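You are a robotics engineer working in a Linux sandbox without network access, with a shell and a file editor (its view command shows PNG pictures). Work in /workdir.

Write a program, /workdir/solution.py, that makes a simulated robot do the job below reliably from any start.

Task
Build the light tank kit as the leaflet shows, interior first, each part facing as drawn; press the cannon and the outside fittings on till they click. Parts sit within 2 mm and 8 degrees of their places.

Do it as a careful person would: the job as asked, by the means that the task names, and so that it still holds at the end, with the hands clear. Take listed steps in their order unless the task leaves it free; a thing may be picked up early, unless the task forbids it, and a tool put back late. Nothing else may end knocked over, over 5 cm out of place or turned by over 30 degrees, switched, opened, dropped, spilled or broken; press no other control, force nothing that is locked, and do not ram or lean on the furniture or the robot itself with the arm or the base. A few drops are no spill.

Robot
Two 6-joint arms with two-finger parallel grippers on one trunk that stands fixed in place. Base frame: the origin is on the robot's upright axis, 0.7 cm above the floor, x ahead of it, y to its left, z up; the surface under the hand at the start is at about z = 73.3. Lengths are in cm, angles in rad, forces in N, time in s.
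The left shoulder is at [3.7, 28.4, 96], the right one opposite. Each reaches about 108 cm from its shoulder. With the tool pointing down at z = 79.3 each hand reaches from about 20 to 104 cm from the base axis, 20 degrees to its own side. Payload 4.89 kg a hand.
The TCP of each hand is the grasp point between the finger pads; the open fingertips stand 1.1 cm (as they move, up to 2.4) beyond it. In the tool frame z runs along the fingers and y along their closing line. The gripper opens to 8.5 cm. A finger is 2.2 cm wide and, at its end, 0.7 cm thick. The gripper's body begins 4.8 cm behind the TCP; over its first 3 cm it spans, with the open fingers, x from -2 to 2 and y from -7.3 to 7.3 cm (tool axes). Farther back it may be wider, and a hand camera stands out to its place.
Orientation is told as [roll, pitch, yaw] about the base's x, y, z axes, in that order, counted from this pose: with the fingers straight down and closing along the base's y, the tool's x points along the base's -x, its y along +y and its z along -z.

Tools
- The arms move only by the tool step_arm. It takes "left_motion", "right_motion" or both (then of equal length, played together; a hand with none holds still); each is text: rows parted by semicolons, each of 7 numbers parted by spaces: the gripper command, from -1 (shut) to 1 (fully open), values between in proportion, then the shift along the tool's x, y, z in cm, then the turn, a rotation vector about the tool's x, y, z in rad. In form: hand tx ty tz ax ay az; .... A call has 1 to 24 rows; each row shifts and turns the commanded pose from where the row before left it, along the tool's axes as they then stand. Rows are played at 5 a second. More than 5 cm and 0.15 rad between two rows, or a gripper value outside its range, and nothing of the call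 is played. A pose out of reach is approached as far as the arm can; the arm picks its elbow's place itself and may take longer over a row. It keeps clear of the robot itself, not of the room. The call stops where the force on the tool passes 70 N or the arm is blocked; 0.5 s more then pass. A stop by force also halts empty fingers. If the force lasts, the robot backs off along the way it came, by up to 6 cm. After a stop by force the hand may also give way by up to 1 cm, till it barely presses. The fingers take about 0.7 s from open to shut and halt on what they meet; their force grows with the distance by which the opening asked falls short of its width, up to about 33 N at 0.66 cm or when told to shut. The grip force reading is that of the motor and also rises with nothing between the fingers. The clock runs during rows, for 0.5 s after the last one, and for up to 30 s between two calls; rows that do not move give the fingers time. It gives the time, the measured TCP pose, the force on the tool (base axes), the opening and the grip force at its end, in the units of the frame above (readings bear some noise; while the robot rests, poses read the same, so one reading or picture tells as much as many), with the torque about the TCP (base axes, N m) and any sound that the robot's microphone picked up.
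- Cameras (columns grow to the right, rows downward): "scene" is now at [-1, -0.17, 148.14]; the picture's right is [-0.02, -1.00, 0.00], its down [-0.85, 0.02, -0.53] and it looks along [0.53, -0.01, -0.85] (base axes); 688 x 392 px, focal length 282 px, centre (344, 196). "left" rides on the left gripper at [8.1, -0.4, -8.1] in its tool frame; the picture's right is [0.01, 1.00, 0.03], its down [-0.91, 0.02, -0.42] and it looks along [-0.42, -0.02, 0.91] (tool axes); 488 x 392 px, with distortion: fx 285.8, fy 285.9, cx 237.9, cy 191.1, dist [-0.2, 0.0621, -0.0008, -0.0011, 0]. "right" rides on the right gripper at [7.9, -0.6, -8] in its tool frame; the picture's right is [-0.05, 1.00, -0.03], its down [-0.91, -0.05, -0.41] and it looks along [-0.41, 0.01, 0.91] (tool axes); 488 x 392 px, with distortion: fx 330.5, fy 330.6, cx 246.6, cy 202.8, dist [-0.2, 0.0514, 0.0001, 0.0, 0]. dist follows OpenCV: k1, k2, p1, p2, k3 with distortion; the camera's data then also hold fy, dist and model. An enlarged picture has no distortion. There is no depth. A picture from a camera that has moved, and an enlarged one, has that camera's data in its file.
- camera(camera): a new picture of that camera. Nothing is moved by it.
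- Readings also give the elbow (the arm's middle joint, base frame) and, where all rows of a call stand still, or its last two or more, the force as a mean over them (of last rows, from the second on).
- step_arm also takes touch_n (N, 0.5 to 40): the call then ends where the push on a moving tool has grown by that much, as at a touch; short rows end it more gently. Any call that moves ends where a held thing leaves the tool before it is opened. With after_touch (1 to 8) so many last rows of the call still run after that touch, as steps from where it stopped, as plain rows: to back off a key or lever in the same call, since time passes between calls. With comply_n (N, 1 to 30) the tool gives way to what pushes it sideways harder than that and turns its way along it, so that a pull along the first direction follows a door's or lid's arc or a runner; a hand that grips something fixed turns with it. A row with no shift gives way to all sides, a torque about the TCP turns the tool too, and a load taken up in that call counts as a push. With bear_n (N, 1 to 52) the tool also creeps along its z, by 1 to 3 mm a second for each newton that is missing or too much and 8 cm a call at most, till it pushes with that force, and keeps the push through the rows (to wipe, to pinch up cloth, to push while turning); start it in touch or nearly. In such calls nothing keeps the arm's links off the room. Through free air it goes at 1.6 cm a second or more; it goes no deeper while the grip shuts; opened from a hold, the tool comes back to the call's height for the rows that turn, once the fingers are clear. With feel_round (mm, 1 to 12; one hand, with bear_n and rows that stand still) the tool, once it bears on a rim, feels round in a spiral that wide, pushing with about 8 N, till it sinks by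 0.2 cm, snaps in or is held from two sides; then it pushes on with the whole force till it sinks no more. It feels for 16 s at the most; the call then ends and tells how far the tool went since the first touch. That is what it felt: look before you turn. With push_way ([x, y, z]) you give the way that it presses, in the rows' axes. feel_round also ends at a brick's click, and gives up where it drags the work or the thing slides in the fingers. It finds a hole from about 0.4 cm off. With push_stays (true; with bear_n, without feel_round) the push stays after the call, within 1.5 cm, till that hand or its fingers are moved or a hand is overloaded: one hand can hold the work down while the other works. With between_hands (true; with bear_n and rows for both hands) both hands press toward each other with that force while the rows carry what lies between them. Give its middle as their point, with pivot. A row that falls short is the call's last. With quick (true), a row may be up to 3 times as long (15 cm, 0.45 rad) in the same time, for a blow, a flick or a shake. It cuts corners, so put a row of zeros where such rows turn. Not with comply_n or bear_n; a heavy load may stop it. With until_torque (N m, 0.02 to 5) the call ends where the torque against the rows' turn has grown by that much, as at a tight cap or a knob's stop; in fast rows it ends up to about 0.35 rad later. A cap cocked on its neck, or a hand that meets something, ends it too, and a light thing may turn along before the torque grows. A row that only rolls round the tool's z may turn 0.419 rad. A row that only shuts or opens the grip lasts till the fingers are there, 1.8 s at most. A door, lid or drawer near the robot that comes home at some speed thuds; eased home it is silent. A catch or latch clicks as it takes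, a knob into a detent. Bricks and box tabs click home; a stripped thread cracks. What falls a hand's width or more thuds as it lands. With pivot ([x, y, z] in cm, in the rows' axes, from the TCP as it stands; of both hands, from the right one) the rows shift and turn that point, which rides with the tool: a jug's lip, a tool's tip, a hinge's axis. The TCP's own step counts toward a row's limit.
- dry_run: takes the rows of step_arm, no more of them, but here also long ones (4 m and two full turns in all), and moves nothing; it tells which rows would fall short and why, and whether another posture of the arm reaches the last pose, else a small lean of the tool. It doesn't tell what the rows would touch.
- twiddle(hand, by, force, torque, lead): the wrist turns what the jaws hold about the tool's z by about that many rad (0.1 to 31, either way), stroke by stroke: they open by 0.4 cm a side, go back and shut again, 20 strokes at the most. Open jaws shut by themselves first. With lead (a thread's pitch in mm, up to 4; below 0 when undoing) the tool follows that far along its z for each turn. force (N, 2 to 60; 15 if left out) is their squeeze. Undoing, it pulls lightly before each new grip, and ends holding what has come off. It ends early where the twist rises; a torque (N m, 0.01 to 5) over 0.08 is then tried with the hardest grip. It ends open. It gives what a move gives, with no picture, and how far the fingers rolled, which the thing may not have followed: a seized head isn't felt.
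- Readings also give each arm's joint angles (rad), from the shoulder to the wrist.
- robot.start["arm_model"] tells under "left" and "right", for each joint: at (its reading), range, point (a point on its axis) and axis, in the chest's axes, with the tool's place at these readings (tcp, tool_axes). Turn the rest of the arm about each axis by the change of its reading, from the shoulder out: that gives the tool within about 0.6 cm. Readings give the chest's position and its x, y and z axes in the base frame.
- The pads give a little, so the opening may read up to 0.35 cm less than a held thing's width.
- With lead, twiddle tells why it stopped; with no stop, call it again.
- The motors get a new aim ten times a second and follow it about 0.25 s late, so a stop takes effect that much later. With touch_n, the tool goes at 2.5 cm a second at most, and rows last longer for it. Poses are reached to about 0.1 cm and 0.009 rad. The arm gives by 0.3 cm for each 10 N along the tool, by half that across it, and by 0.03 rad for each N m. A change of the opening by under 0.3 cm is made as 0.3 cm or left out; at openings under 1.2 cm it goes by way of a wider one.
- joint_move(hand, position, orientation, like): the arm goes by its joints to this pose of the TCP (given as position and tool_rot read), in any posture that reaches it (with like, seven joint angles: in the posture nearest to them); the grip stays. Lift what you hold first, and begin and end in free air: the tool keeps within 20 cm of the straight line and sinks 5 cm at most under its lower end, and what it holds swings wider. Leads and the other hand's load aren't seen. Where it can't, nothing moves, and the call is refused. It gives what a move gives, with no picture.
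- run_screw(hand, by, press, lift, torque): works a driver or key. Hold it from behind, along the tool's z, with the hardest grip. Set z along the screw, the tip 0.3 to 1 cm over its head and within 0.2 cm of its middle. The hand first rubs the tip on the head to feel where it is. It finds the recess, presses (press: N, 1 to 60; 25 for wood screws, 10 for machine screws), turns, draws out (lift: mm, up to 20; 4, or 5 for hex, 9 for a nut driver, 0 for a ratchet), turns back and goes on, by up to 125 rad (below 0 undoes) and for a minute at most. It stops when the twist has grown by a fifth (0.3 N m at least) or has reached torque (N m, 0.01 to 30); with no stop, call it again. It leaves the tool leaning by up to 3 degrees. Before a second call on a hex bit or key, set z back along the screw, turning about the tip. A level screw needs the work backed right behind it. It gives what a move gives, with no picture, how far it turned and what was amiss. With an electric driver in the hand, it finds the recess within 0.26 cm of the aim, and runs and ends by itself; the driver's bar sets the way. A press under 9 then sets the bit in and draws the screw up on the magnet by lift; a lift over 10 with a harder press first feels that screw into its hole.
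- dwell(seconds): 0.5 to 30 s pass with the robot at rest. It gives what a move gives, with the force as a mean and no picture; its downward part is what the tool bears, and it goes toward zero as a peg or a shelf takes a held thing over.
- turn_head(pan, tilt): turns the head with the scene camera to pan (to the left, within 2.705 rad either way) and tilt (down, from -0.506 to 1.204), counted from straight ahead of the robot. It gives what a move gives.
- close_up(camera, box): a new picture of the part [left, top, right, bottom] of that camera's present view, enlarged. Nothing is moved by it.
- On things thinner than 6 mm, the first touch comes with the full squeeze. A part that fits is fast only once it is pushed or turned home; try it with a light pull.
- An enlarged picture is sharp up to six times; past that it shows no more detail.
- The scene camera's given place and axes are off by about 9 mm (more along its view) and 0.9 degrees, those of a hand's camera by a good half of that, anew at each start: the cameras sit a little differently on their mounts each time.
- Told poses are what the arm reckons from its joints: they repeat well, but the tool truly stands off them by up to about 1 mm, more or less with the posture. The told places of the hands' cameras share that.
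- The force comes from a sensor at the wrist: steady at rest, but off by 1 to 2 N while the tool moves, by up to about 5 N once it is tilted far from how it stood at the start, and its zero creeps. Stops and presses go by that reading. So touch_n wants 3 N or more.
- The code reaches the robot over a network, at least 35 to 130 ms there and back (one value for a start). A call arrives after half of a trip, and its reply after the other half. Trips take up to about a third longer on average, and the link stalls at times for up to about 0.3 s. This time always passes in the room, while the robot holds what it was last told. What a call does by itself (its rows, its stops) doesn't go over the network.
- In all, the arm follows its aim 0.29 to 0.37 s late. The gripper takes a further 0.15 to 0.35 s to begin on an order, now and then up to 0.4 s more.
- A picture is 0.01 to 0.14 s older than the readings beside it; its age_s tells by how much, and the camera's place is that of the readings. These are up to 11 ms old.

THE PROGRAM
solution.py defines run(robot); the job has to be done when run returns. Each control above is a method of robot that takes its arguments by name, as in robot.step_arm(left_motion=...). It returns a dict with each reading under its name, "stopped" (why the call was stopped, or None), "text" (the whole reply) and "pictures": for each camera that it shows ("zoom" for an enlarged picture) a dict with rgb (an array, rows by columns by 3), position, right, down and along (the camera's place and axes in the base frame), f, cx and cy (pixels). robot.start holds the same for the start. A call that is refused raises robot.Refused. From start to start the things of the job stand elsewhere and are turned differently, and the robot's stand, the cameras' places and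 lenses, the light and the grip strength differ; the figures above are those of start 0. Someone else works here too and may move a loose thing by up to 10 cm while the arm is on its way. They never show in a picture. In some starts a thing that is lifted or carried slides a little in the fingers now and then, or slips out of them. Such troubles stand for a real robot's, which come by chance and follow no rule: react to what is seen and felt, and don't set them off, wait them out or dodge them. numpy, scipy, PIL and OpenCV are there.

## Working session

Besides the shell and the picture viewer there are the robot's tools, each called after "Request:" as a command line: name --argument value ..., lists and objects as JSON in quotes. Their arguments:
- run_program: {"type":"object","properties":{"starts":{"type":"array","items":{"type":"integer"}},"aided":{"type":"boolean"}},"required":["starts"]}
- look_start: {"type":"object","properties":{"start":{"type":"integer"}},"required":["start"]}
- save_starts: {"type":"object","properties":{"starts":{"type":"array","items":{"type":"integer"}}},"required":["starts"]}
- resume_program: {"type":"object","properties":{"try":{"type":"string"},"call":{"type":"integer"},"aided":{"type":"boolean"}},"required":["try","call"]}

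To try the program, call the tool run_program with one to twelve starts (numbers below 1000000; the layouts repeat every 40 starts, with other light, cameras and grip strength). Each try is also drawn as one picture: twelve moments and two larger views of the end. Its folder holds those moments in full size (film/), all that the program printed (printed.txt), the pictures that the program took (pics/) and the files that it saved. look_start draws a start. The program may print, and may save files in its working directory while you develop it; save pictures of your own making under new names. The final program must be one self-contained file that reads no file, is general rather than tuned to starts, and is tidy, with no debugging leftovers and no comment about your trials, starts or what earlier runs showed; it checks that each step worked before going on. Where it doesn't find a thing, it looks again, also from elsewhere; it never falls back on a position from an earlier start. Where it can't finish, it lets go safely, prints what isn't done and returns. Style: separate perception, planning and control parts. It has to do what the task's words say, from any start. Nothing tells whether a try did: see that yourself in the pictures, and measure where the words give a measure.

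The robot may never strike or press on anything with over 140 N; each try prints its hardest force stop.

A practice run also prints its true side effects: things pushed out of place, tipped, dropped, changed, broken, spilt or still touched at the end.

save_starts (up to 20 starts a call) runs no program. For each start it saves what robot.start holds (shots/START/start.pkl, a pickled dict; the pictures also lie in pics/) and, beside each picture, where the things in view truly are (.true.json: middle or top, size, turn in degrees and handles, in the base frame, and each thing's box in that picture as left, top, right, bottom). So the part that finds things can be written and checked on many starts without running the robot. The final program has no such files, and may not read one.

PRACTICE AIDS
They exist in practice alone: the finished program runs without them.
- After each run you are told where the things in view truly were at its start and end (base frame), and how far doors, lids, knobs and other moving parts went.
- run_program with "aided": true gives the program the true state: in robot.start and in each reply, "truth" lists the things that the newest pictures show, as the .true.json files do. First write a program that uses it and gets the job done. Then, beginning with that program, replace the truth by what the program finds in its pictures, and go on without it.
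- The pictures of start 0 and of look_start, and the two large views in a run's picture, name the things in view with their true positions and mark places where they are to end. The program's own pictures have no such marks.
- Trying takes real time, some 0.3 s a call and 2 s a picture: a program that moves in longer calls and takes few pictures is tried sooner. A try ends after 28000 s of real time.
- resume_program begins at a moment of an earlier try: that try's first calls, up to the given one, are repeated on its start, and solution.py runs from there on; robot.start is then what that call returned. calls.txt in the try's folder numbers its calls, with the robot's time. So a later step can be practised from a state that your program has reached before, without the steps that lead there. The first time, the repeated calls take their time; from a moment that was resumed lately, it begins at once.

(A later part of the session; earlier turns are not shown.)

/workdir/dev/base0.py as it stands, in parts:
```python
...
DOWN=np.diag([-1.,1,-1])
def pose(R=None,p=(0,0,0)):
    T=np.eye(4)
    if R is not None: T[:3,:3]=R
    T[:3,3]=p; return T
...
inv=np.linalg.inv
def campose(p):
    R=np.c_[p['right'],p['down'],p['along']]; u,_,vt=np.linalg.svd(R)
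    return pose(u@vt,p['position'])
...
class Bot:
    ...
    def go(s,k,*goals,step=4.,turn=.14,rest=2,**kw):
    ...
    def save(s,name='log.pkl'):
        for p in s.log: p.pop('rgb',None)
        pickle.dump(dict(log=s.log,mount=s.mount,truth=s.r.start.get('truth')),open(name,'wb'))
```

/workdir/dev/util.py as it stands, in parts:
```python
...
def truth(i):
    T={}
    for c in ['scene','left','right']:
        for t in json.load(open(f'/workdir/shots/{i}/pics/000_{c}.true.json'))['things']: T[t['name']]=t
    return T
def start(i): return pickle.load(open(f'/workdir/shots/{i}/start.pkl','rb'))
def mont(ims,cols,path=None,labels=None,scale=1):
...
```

Request:
resume_program --try "006_start0" --call 160 --aided true

```text
start 0: the program ran to its end; ended at 551 s after 119 calls; force stops 1, the hardest at 70 N; side effects: none; picture: runs/007_start0/film.png
truly, at the start (base frame, cm): tank lower hull middle [49.2, -0.6, 76.8], turned -86.0 degrees; model gearbox middle [50.2, 32.8, 75.9], turned -84.0 degrees; model seat middle [30.0, 13.0, 76.1], turned -64.0 degrees; shell bin middle [59.2, -27.7, 76.0], turned -26.0 degrees; model engine middle [57.5, -17.7, 76.0], turned 92.0 degrees; model radiator middle [51.7, 37.8, 76.0], turned 35.0 degrees; model fuel cell middle [34.3, 2.2, 75.9], turned 118.0 degrees; tank nose deck middle [39.3, 35.1, 75.4], turned -107.0 degrees; tank turret deck middle [48.4, -23.5, 75.4], turned 162.0 degrees; tank grille deck middle [43.6, 24.1, 75.1], turned -109.0 degrees; tank exhaust deck middle [42.9, -33.9, 75.5], turned 167.0 degrees; tank turret middle [33.3, -18.0, 75.9], turned 131.0 degrees; model cannon middle [34.5, 24.3, 75.1], turned 84.0 degrees; tank cupola middle [69.3, 34.2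, 74.1], turned -116.0 degrees; model searchlight middle [50.6, -40.0, 74.4], turned -2.0 degrees; round tank hatch middle [38.2, 19.3, 74.8], turned 12.0 degrees
truly, at the end (base frame, cm): tank lower hull middle [49.3, -0.7, 76.8], turned -86.0 degrees; tank nose deck middle [49.8, -9.1, 80.0], turned -86.0 degrees; tank turret deck middle [49.4, -2.9, 80.0], turned -86.0 degrees; tank grille deck middle [49.0, 3.0, 79.7], turned -87.0 degrees; tank exhaust deck middle [48.7, 8.6, 80.1], turned -86.0 degrees; tank turret middle [49.5, -4.0, 82.4], turned -86.0 degrees; model cannon middle [49.9, -11.0, 82.2], turned -86.0 degrees; tank cupola middle [50.3, -1.6, 84.3], turned -86.0 degrees; model searchlight middle [47.7, -4.3, 84.6], turned -86.0 degrees; round tank hatch middle [52.8, -9.4, 81.3], turned -82.0 degrees; model locker middle [55.5, -2.5, 79.6], turned -86.0 degrees; model fuel drum middle [31.4, -7.0, 75.1], turned -123.0 degrees; model locker middle [35.8, -27.9, 75.0], turned 81.0 degrees; model fuel drum middle [65.3, -31.0, 74.2], turned 94.0 degrees
e on the tool changed by as much as was asked; the commanded pose now lies on the row's line, as far along as the tool got"] {'stops so far': '1, the hardest at 70 N'}
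  bear8 [ 0.06 -0.01  0.03] [2.5, -0.2, 7.2] 2.2 ['heard: snap', 'stops so far: 1, the hardest at 70 N'] {'heard': 'snap', 'stops so far': '1, the hardest at 70 N'}
  bear15 [ 0.06 -0.02  0.03] [1.3, 1.0, 13.6] 2.2 ['stops so far: 1, the hardest at 70 N'] {'stops so far': '1, the hardest at 70 N'}
  bear25 [ 0.07 -0.02  0.03] [-1.0, 3.6, 24.2] 2.2 ['stops so far: 1, the hardest at 70 N'] {'stops so far': '1, the hardest at 70 N'}
  bear35 [ 0.07 -0.04  0.02] [-3.0, 4.8, 35.0] 2.2 ['stops so far: 1, the hardest at 70 N'] {'stops so far': '1, the hardest at 70 N'}
  bear50 [ 0.13 -0.17 -0.19] [-5.8, 4.0, 48.3] 2.2 ['stops so far: 1, the hardest at 70 N'] {'stops so far': '1, the hardest at 70 N'}
  open [ 0.13 -0.08 -0.13] [0.4, -0.4, -0.4] 2.81 ['stops so far: 1, the hardest at 70 N'] {'stops so far': '1, the hardest at 70 N'}
   [([49.3, -0.7, 76.8], -87.0, [74.2, 79.4]), ([52.9, -9.4, 81.3], -82.0, [80.7, 82.0])] [52.84 -9.35 80.62]
crate left
STOP stopped in row 8 (left hand): the force on the tool changed by as much as was asked; the commanded pose now lies on the row's line, as far along as the tool got
  touch [0.03 0.01 0.18] [1.1, -0.9, -0.7] 4.67 ['heard: snap', 'stops so far: 1, the hardest at 70 N', "stopped in row 8 (left hand): the force on the tool changed by as much as was asked; the commanded pose now lies on the row's line, as far along as the tool got"] {'heard': 'snap', 'stops so far': '1, the hardest at 70 N'}
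  bear8 [ 0.03 -0.    0.17] [-1.1, 0.7, 6.8] 4.67 ['stops so far: 1, the hardest at 70 N'] {'stops so far': '1, the hardest at 70 N'}
  bear15 [ 0.04 -0.    0.17] [-2.7, 1.5, 13.6] 4.67 ['stops so far: 1, the hardest at 70 N'] {'stops so far': '1, the hardest at 70 N'}
  bear25 [ 0.04 -0.01  0.17] [-5.1, 3.5, 24.9] 4.67 ['stops so far: 1, the hardest at 70 N'] {'stops so far': '1, the hardest at 70 N'}
  bear35 [ 0.05 -0.02  0.16] [-4.9, 4.9, 34.2] 4.67 ['stops so far: 1, the hardest at 70 N'] {'stops so far': '1, the hardest at 70 N'}
  bear50 [ 0.06 -0.02  0.16] [-7.4, 4.5, 48.3] 4.67 ['stops so far: 1, the hardest at 70 N'] {'stops so far': '1, the hardest at 70 N'}
  open [ 0.07 -0.02  0.17] [-0.1, -0.4, 0.8] 5.28 ['stops so far: 1, the hardest at 70 N'] {'stops so far': '1, the hardest at 70 N'}
   [([49.3, -0.7, 76.8], -86.0, [74.2, 79.4])] [55.46 -2.45 78.72]
```

```bash
cd /workdir && sed -e "s/\['stops so far[^]]*\]//; s/{'stops so far[^}]*}//; s/the force on the tool changed by as much as was asked; the commanded pose now lies on the row's line, as far along as the tool got/TOUCH/g" runs/007_start0/printed.txt | cut -c1-260 | head -52
```

```text
turret right
STOP stopped in row 9 (right hand): TOUCH
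  touch [-0.01  0.02  0.05] [0.1, 0.5, 0.2] 5.89 ["stopped in row 9 (right hand): TOUCH"] {}
  bear8 [-0.    0.02  0.04] [-1.4, -0.6, 7.5] 5.89 [] {}
  bear15 [0.02 0.03 0.04] [-3.1, -2.0, 15.0] 5.89 [] {}
  bear25 [0.03 0.04 0.04] [-4.6, -2.9, 24.3] 5.89 [] {}
  bear35 [0.04 0.05 0.04] [-6.9, -4.4, 33.8] 5.89 [] {}
  bear50 [0.06 0.08 0.06] [-6.8, -3.6, 49.6] 5.89 [] {}
  open [0.09 0.08 0.07] [0.3, 0.4, 0.3] 6.5 [] {}
   [([49.2, -0.6, 76.8], -86.0, [74.2, 79.4]), ([49.5, -3.9, 82.4], -86.0, [80.7, 84.1])] [49.38 -2.94 80.61]
cannon left
STOP stopped in row 3 (left hand): the force on the tool passed its limit at 70 N (the readings are from after the stop); the commanded pose is now the measured one
STOP stopped in row 7 (left hand): TOUCH
  touch [-0.   -0.04  0.4 ] [1.3, -0.1, 1.9] 2.74  
  bear8 [ 0.01 -0.02  0.36] [1.7, -1.7, 6.8] 2.74  
  bear15 [ 0.06 -0.07  0.23] [-0.2, -0.1, 15.5] 2.74 ['heard: snap', 'stops so far: 1, the hardest at 70 N'] {'heard': 'snap', 'stops so far': '1, the hardest at 70 N'}
  bear25 [ 0.1  -0.11  0.21] [-1.1, 0.5, 23.9] 2.74  
  bear35 [ 0.12 -0.16  0.21] [-3.4, 2.4, 34.9] 2.74  
  bear50 [ 0.12 -0.15  0.18] [-3.7, 3.2, 49.6] 2.74  
  open [ 0.13 -0.12  0.24] [0.8, -0.6, -0.5] 3.31  
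   [([49.3, -0.6, 76.8], -86.0, [74.2, 79.4]), ([50.1, -11.0, 82.2], -86.0, [81.3, 83.2])] [49.65 -7.13 81.2 ]
cupola left
STOP stopped in row 9 (left hand): TOUCH
  touch [0.04 0.01 0.2 ] [1.0, -0.3, 1.4] 2.85  
  bear8 [ 0.07 -0.02  0.18] [0.0, 0.9, 7.6] 2.85  
  bear15 [ 0.08 -0.03  0.17] [0.9, 1.2, 13.1] 2.85  
  bear25 [ 0.09 -0.01  0.06] [-3.3, 3.7, 25.9] 2.85 ['heard: snap', 'stops so far: 1, the hardest at 70 N'] {'heard': 'snap', 'stops so far': '1, the hardest at 70 N'}
  bear35 [ 0.11 -0.01  0.06] [-3.5, 5.0, 36.4] 2.85  
  bear50 [ 0.16 -0.06 -0.24] [-5.6, 3.4, 47.2] 2.85  
  open [ 0.14 -0.05 -0.21] [0.2, -0.5, 0.6] 3.46  
   [([49.3, -0.6, 76.8], -86.0, [74.2, 79.4]), ([50.4, -1.7, 84.3], -87.0, [83.5, 85.2])] [50.25 -1.62 83.45]
searchlight right
STOP stopped in row 7 (right hand): TOUCH
  touch [ 0.05 -0.01  0.57] [0.1, 0.0, -0.5] 1.44  
  bear8 [0.06 0.   0.47] [-1.2, -0.9, 9.2] 1.44  
  bear15 [0.07 0.03 0.11] [0.3, -1.3, 9.2] 1.44 ['heard: snap', 'stops so far: 1, the hardest at 70 N'] {'heard': 'snap', 'stops so far': '1, the hardest at 70 N'}
  bear25 [0.11 0.04 0.04] [-3.1, -3.9, 25.5] 1.44  
  bear35 [0.12 0.05 0.03] [-5.2, -2.3, 34.4] 1.44  
  bear50 [0.15 0.08 0.02] [-8.4, -4.4, 48.7] 1.44  
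  open [0.16 0.08 0.05] [0.0, 0.3, 0.3] 2.09  
   [([49.3, -0.6, 76.8], -86.0, [74.2, 79.4]), ([47.8, -4.2, 84.6], -86.0, [83.5, 85.7])] [47.68 -4.25 83.45]
hatch left
STOP stopped in row 7 (left hand): TOUCH
  touch [-0.   -0.1   0.61] [0.6, -0.3, -0.5] 2.2  
  bear8 [ 0.06 -0.01  0.03] [2.5, -0.2, 7.2] 2.2 ['heard: snap', 'stops so far: 1, the hardest at 70 N'] {'heard': 'snap', 'stops so far': '1, the hardest at 70 N'}
  bear15 [ 0.06 -0.02  0.03] [1.3, 1.0, 13.6] 2.2  
  bear25 [ 0.07 -0.02  0.03] [-1.0, 3.6, 24.2] 2.2  
  bear35 [ 0.07 -0.04  0.02] [-3.0, 4.8, 35.0] 2.2  
  bear50 [ 0.13 -0.17 -0.19] [-5.8, 4.0, 48.3] 2.2  
  open [ 0.13 -0.08 -0.13] [0.4, -0.4, -0.4] 2.81  
   [([49.3, -0.7, 76.8], -87.0, [74.2, 79.4]), ([52.9, -9.4, 81.3], -82.0, [80.7, 82.0])] [52.84 -9.35 80.62]
crate left
```

View /workdir/runs/007_start0/film.png

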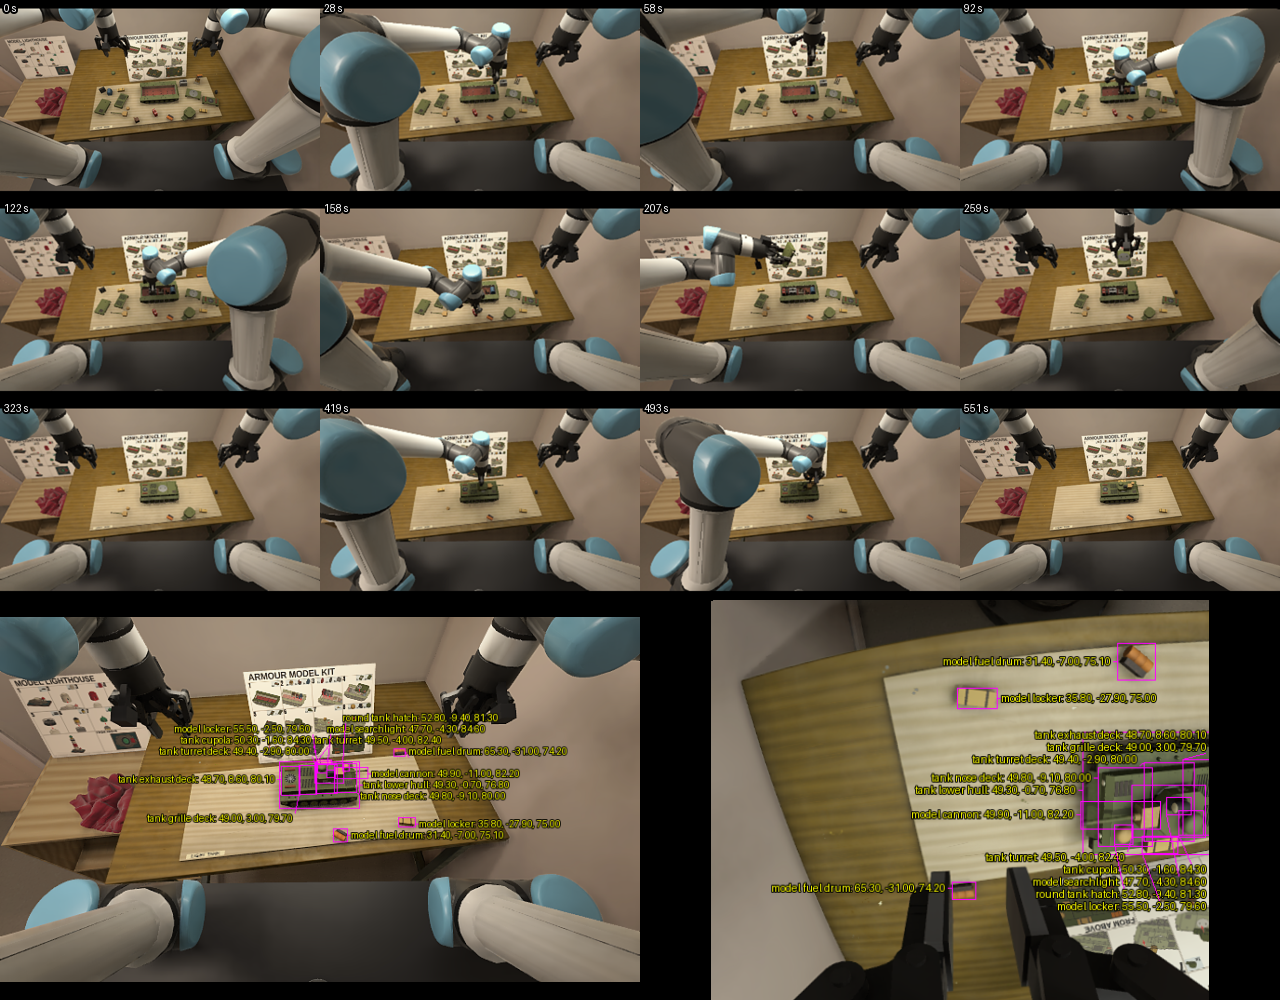

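```bash
cd /workdir
cd dev; python3 -c "
from util import *
ims=[]
for st in (0,1,5,27):
    d=f'/workdir/runs/005_start{st}'
    f=[x for x in sorted(glob.glob(d+'/pics/*.png')) if '000' not in os.path.basename(x)[:3]]
    ims+=[np.array(Image.open(x).convert('RGB')) for x in f[:2]]
mont(ims,2,'v/b.png',scale=.9)
"
```

```text
(no output)
```

View /workdir/dev/v/b.png

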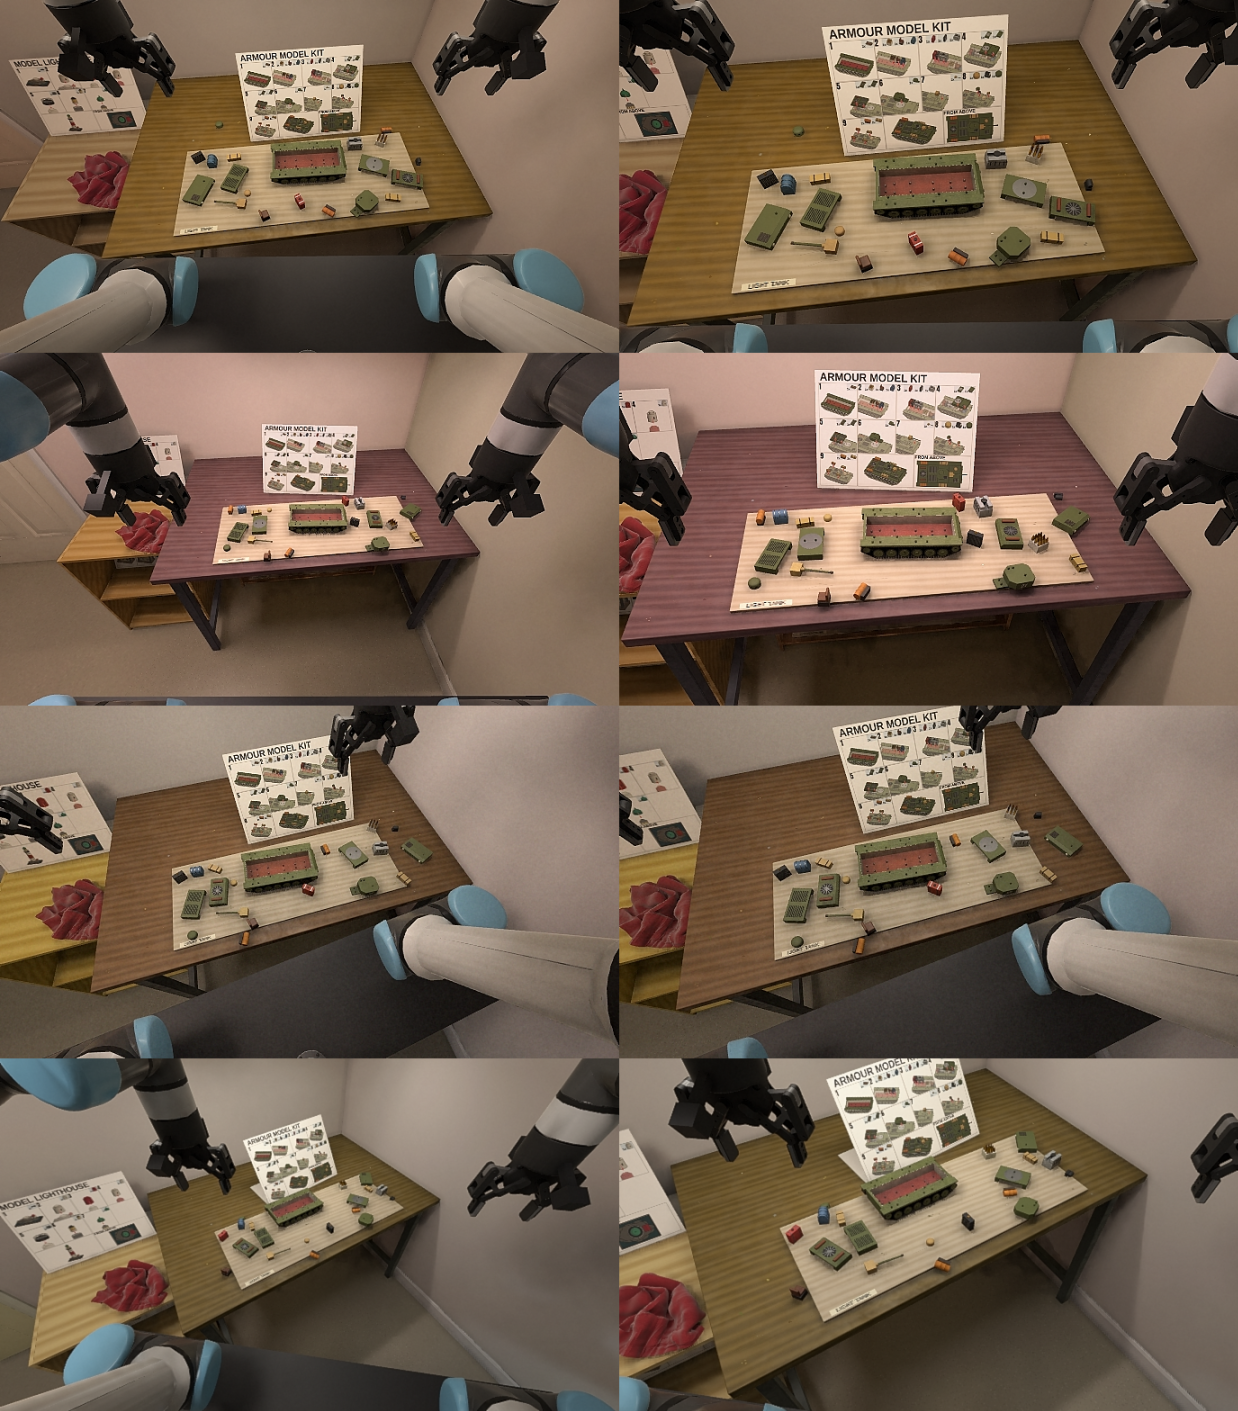

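```bash
cd /workdir && cat dev/base0.py > solution.py && cat >> solution.py <<'E'
def run(robot):
    b=Bot(robot); T={t['name']:t for t in robot.start['truth']}
    for k,s in (('left',1),('right',-1)): b.go(k,pose(DOWN,[42,22*s,132]),rest=0)
    r=robot.turn_head(pan=0,tilt=.9); r=robot.camera(camera='scene'); b.log.append(dict(r['pictures']['scene'],tag='ahead'))
    T.update({t['name']:t for t in r['truth']}); h=np.array(T['tank lower hull']['centre'])
    robot.turn_head(pan=float(np.arctan2(h[1],h[0])),tilt=float(np.arctan2(72,np.hypot(*h[:2])+5)))
    H,W=robot.start['pictures']['scene']['rgb'].shape[:2]; seen={}
    def shot(box,tag):
        r=robot.close_up(camera='scene',box=box); p=dict(r['pictures']['zoom'],tag=tag,box=box); b.log.append(p)
        for t in r['truth']: seen[(t['name'],tuple(np.round(t['centre'])))]=t
        return p
    p=shot([0,0,W,H],'wide'); C=inv(campose(p))
    P=np.array([np.array(t['centre'])+[dx,dy,0] for t in T.values() for dx in (-9,0,9) for dy in (-9,0,9)]+[h+[25,0,15]])
    q=P@C[:3,:3].T+C[:3,3]; u=q[:,:2]/q[:,2:]*p['f']+[p['cx'],p['cy']]
    for i,j in sorted({(int(a//(W/5)),int(c//(H/5))) for a,c in u}):
        if 0<=i<5 and 0<=j<5: shot([int(i*W/5),int(j*H/5),min(W,int((i+1)*W/5)+1),min(H,int((j+1)*H/5)+1)],'tile')
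    robot.start['truth']=list(seen.values()); b.save()
E
cd dev; python3 -c "
from util import *
for i in range(40):
    T=truth(i); h=T['tank lower hull']; P=np.array([t['centre'] for t in T.values()])
    print(i,h['centre'][:2],h['yaw'],P[:,0].min(),P[:,0].max(),P[:,1].min(),P[:,1].max(),end=' | ')
print(T['model searchlight'])
"
```

```text
0 [49.2, -0.6] -86.0 30.0 69.3 -40.0 37.8 | 1 [79.9, -3.1] -89.0 60.6 96.5 -43.4 31.1 | 2 [72.4, -1.9] -107.0 55.8 86.7 -46.3 36.2 | 3 [69.9, -3.7] -84.0 56.1 83.5 -48.2 30.3 | 4 [56.6, -2.0] 82.0 35.8 65.2 -48.8 39.1 | 5 [46.9, -10.9] -100.0 30.0 56.5 -59.1 21.2 | 6 [43.9, -2.2] -86.0 26.8 60.3 -50.0 36.3 | 7 [50.4, 0.2] -91.0 31.6 64.5 -49.5 31.2 | 8 [67.3, -24.5] -87.0 52.2 80.1 -72.0 9.4 | 9 [80.6, 8.0] 100.0 56.5 89.8 -43.5 37.3 | 10 [63.6, -0.7] -95.0 44.7 74.6 -47.5 30.6 | 11 [57.8, 1.5] 71.0 40.6 73.5 -40.5 40.4 | 12 [55.3, -4.1] 78.0 37.0 64.9 -50.5 32.6 | 13 [75.6, 1.6] -90.0 54.1 88.9 -43.7 37.2 | 14 [77.5, -1.6] -82.0 60.7 87.2 -48.2 39.1 | 15 [48.1, -0.1] -157.0 31.1 63.4 -42.4 37.2 | 16 [45.9, -0.7] 21.0 29.3 59.5 -44.3 40.2 | 17 [50.1, -10.6] -112.0 33.9 66.2 -51.5 30.3 | 18 [51.2, -0.2] -93.0 31.8 67.2 -42.4 33.6 | 19 [63.0, 1.1] -82.0 46.2 73.5 -47.9 34.4 | 20 [44.4, -4.5] -98.0 24.7 60.3 -52.4 30.5 | 21 [71.5, 8.2] -82.0 53.1 89.0 -40.2 35.7 | 22 [46.2, -8.6] -83.0 24.2 61.3 -51.6 26.2 | 23 [51.1, -5.0] -86.0 32.7 58.4 -49.5 29.8 | 24 [52.2, 5.0] -75.0 31.5 65.8 -39.5 42.7 | 25 [72.8, 4.3] -89.0 54.5 87.4 -43.6 39.1 | 26 [41.2, -4.5] -88.0 24.3 53.2 -50.5 29.5 | 27 [76.1, 19.1] -49.0 41.1 103.8 -25.1 44.7 | 28 [60.5, 4.6] -85.0 47.2 73.9 -42.3 44.7 | 29 [48.3, -9.4] -79.0 33.2 56.6 -55.4 28.2 | 30 [56.3, 0.9] -85.0 36.9 68.9 -43.2 41.5 | 31 [80.5, -3.2] -83.0 62.6 91.6 -50.6 31.6 | 32 [49.5, -6.9] -110.0 28.9 62.2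 -53.5 33.2 | 33 [58.1, 2.7] -87.0 41.6 70.2 -43.9 42.8 | 34 [46.0, -4.5] -108.0 26.6 57.4 -49.8 27.8 | 35 [81.2, 4.2] -88.0 64.3 92.2 -35.7 39.3 | 36 [71.0, -1.9] -99.0 50.8 83.4 -46.2 35.2 | 37 [66.2, 4.7] -72.0 46.9 80.4 -40.5 39.2 | 38 [70.2, 3.9] -89.0 52.0 79.6 -45.8 36.7 | 39 [71.1, 1.4] -44.0 52.2 105.7 -37.4 38.5 | {'name': 'model searchlight', 'centre': [105.7, -23.3, 74.6], 'size': [2.0, 1.3, 2.0], 'yaw': 68.0, 'tilt': 0, 'foot_top_z': [73.6, 75.6], 'box': [307, 306, 320, 319]}
```

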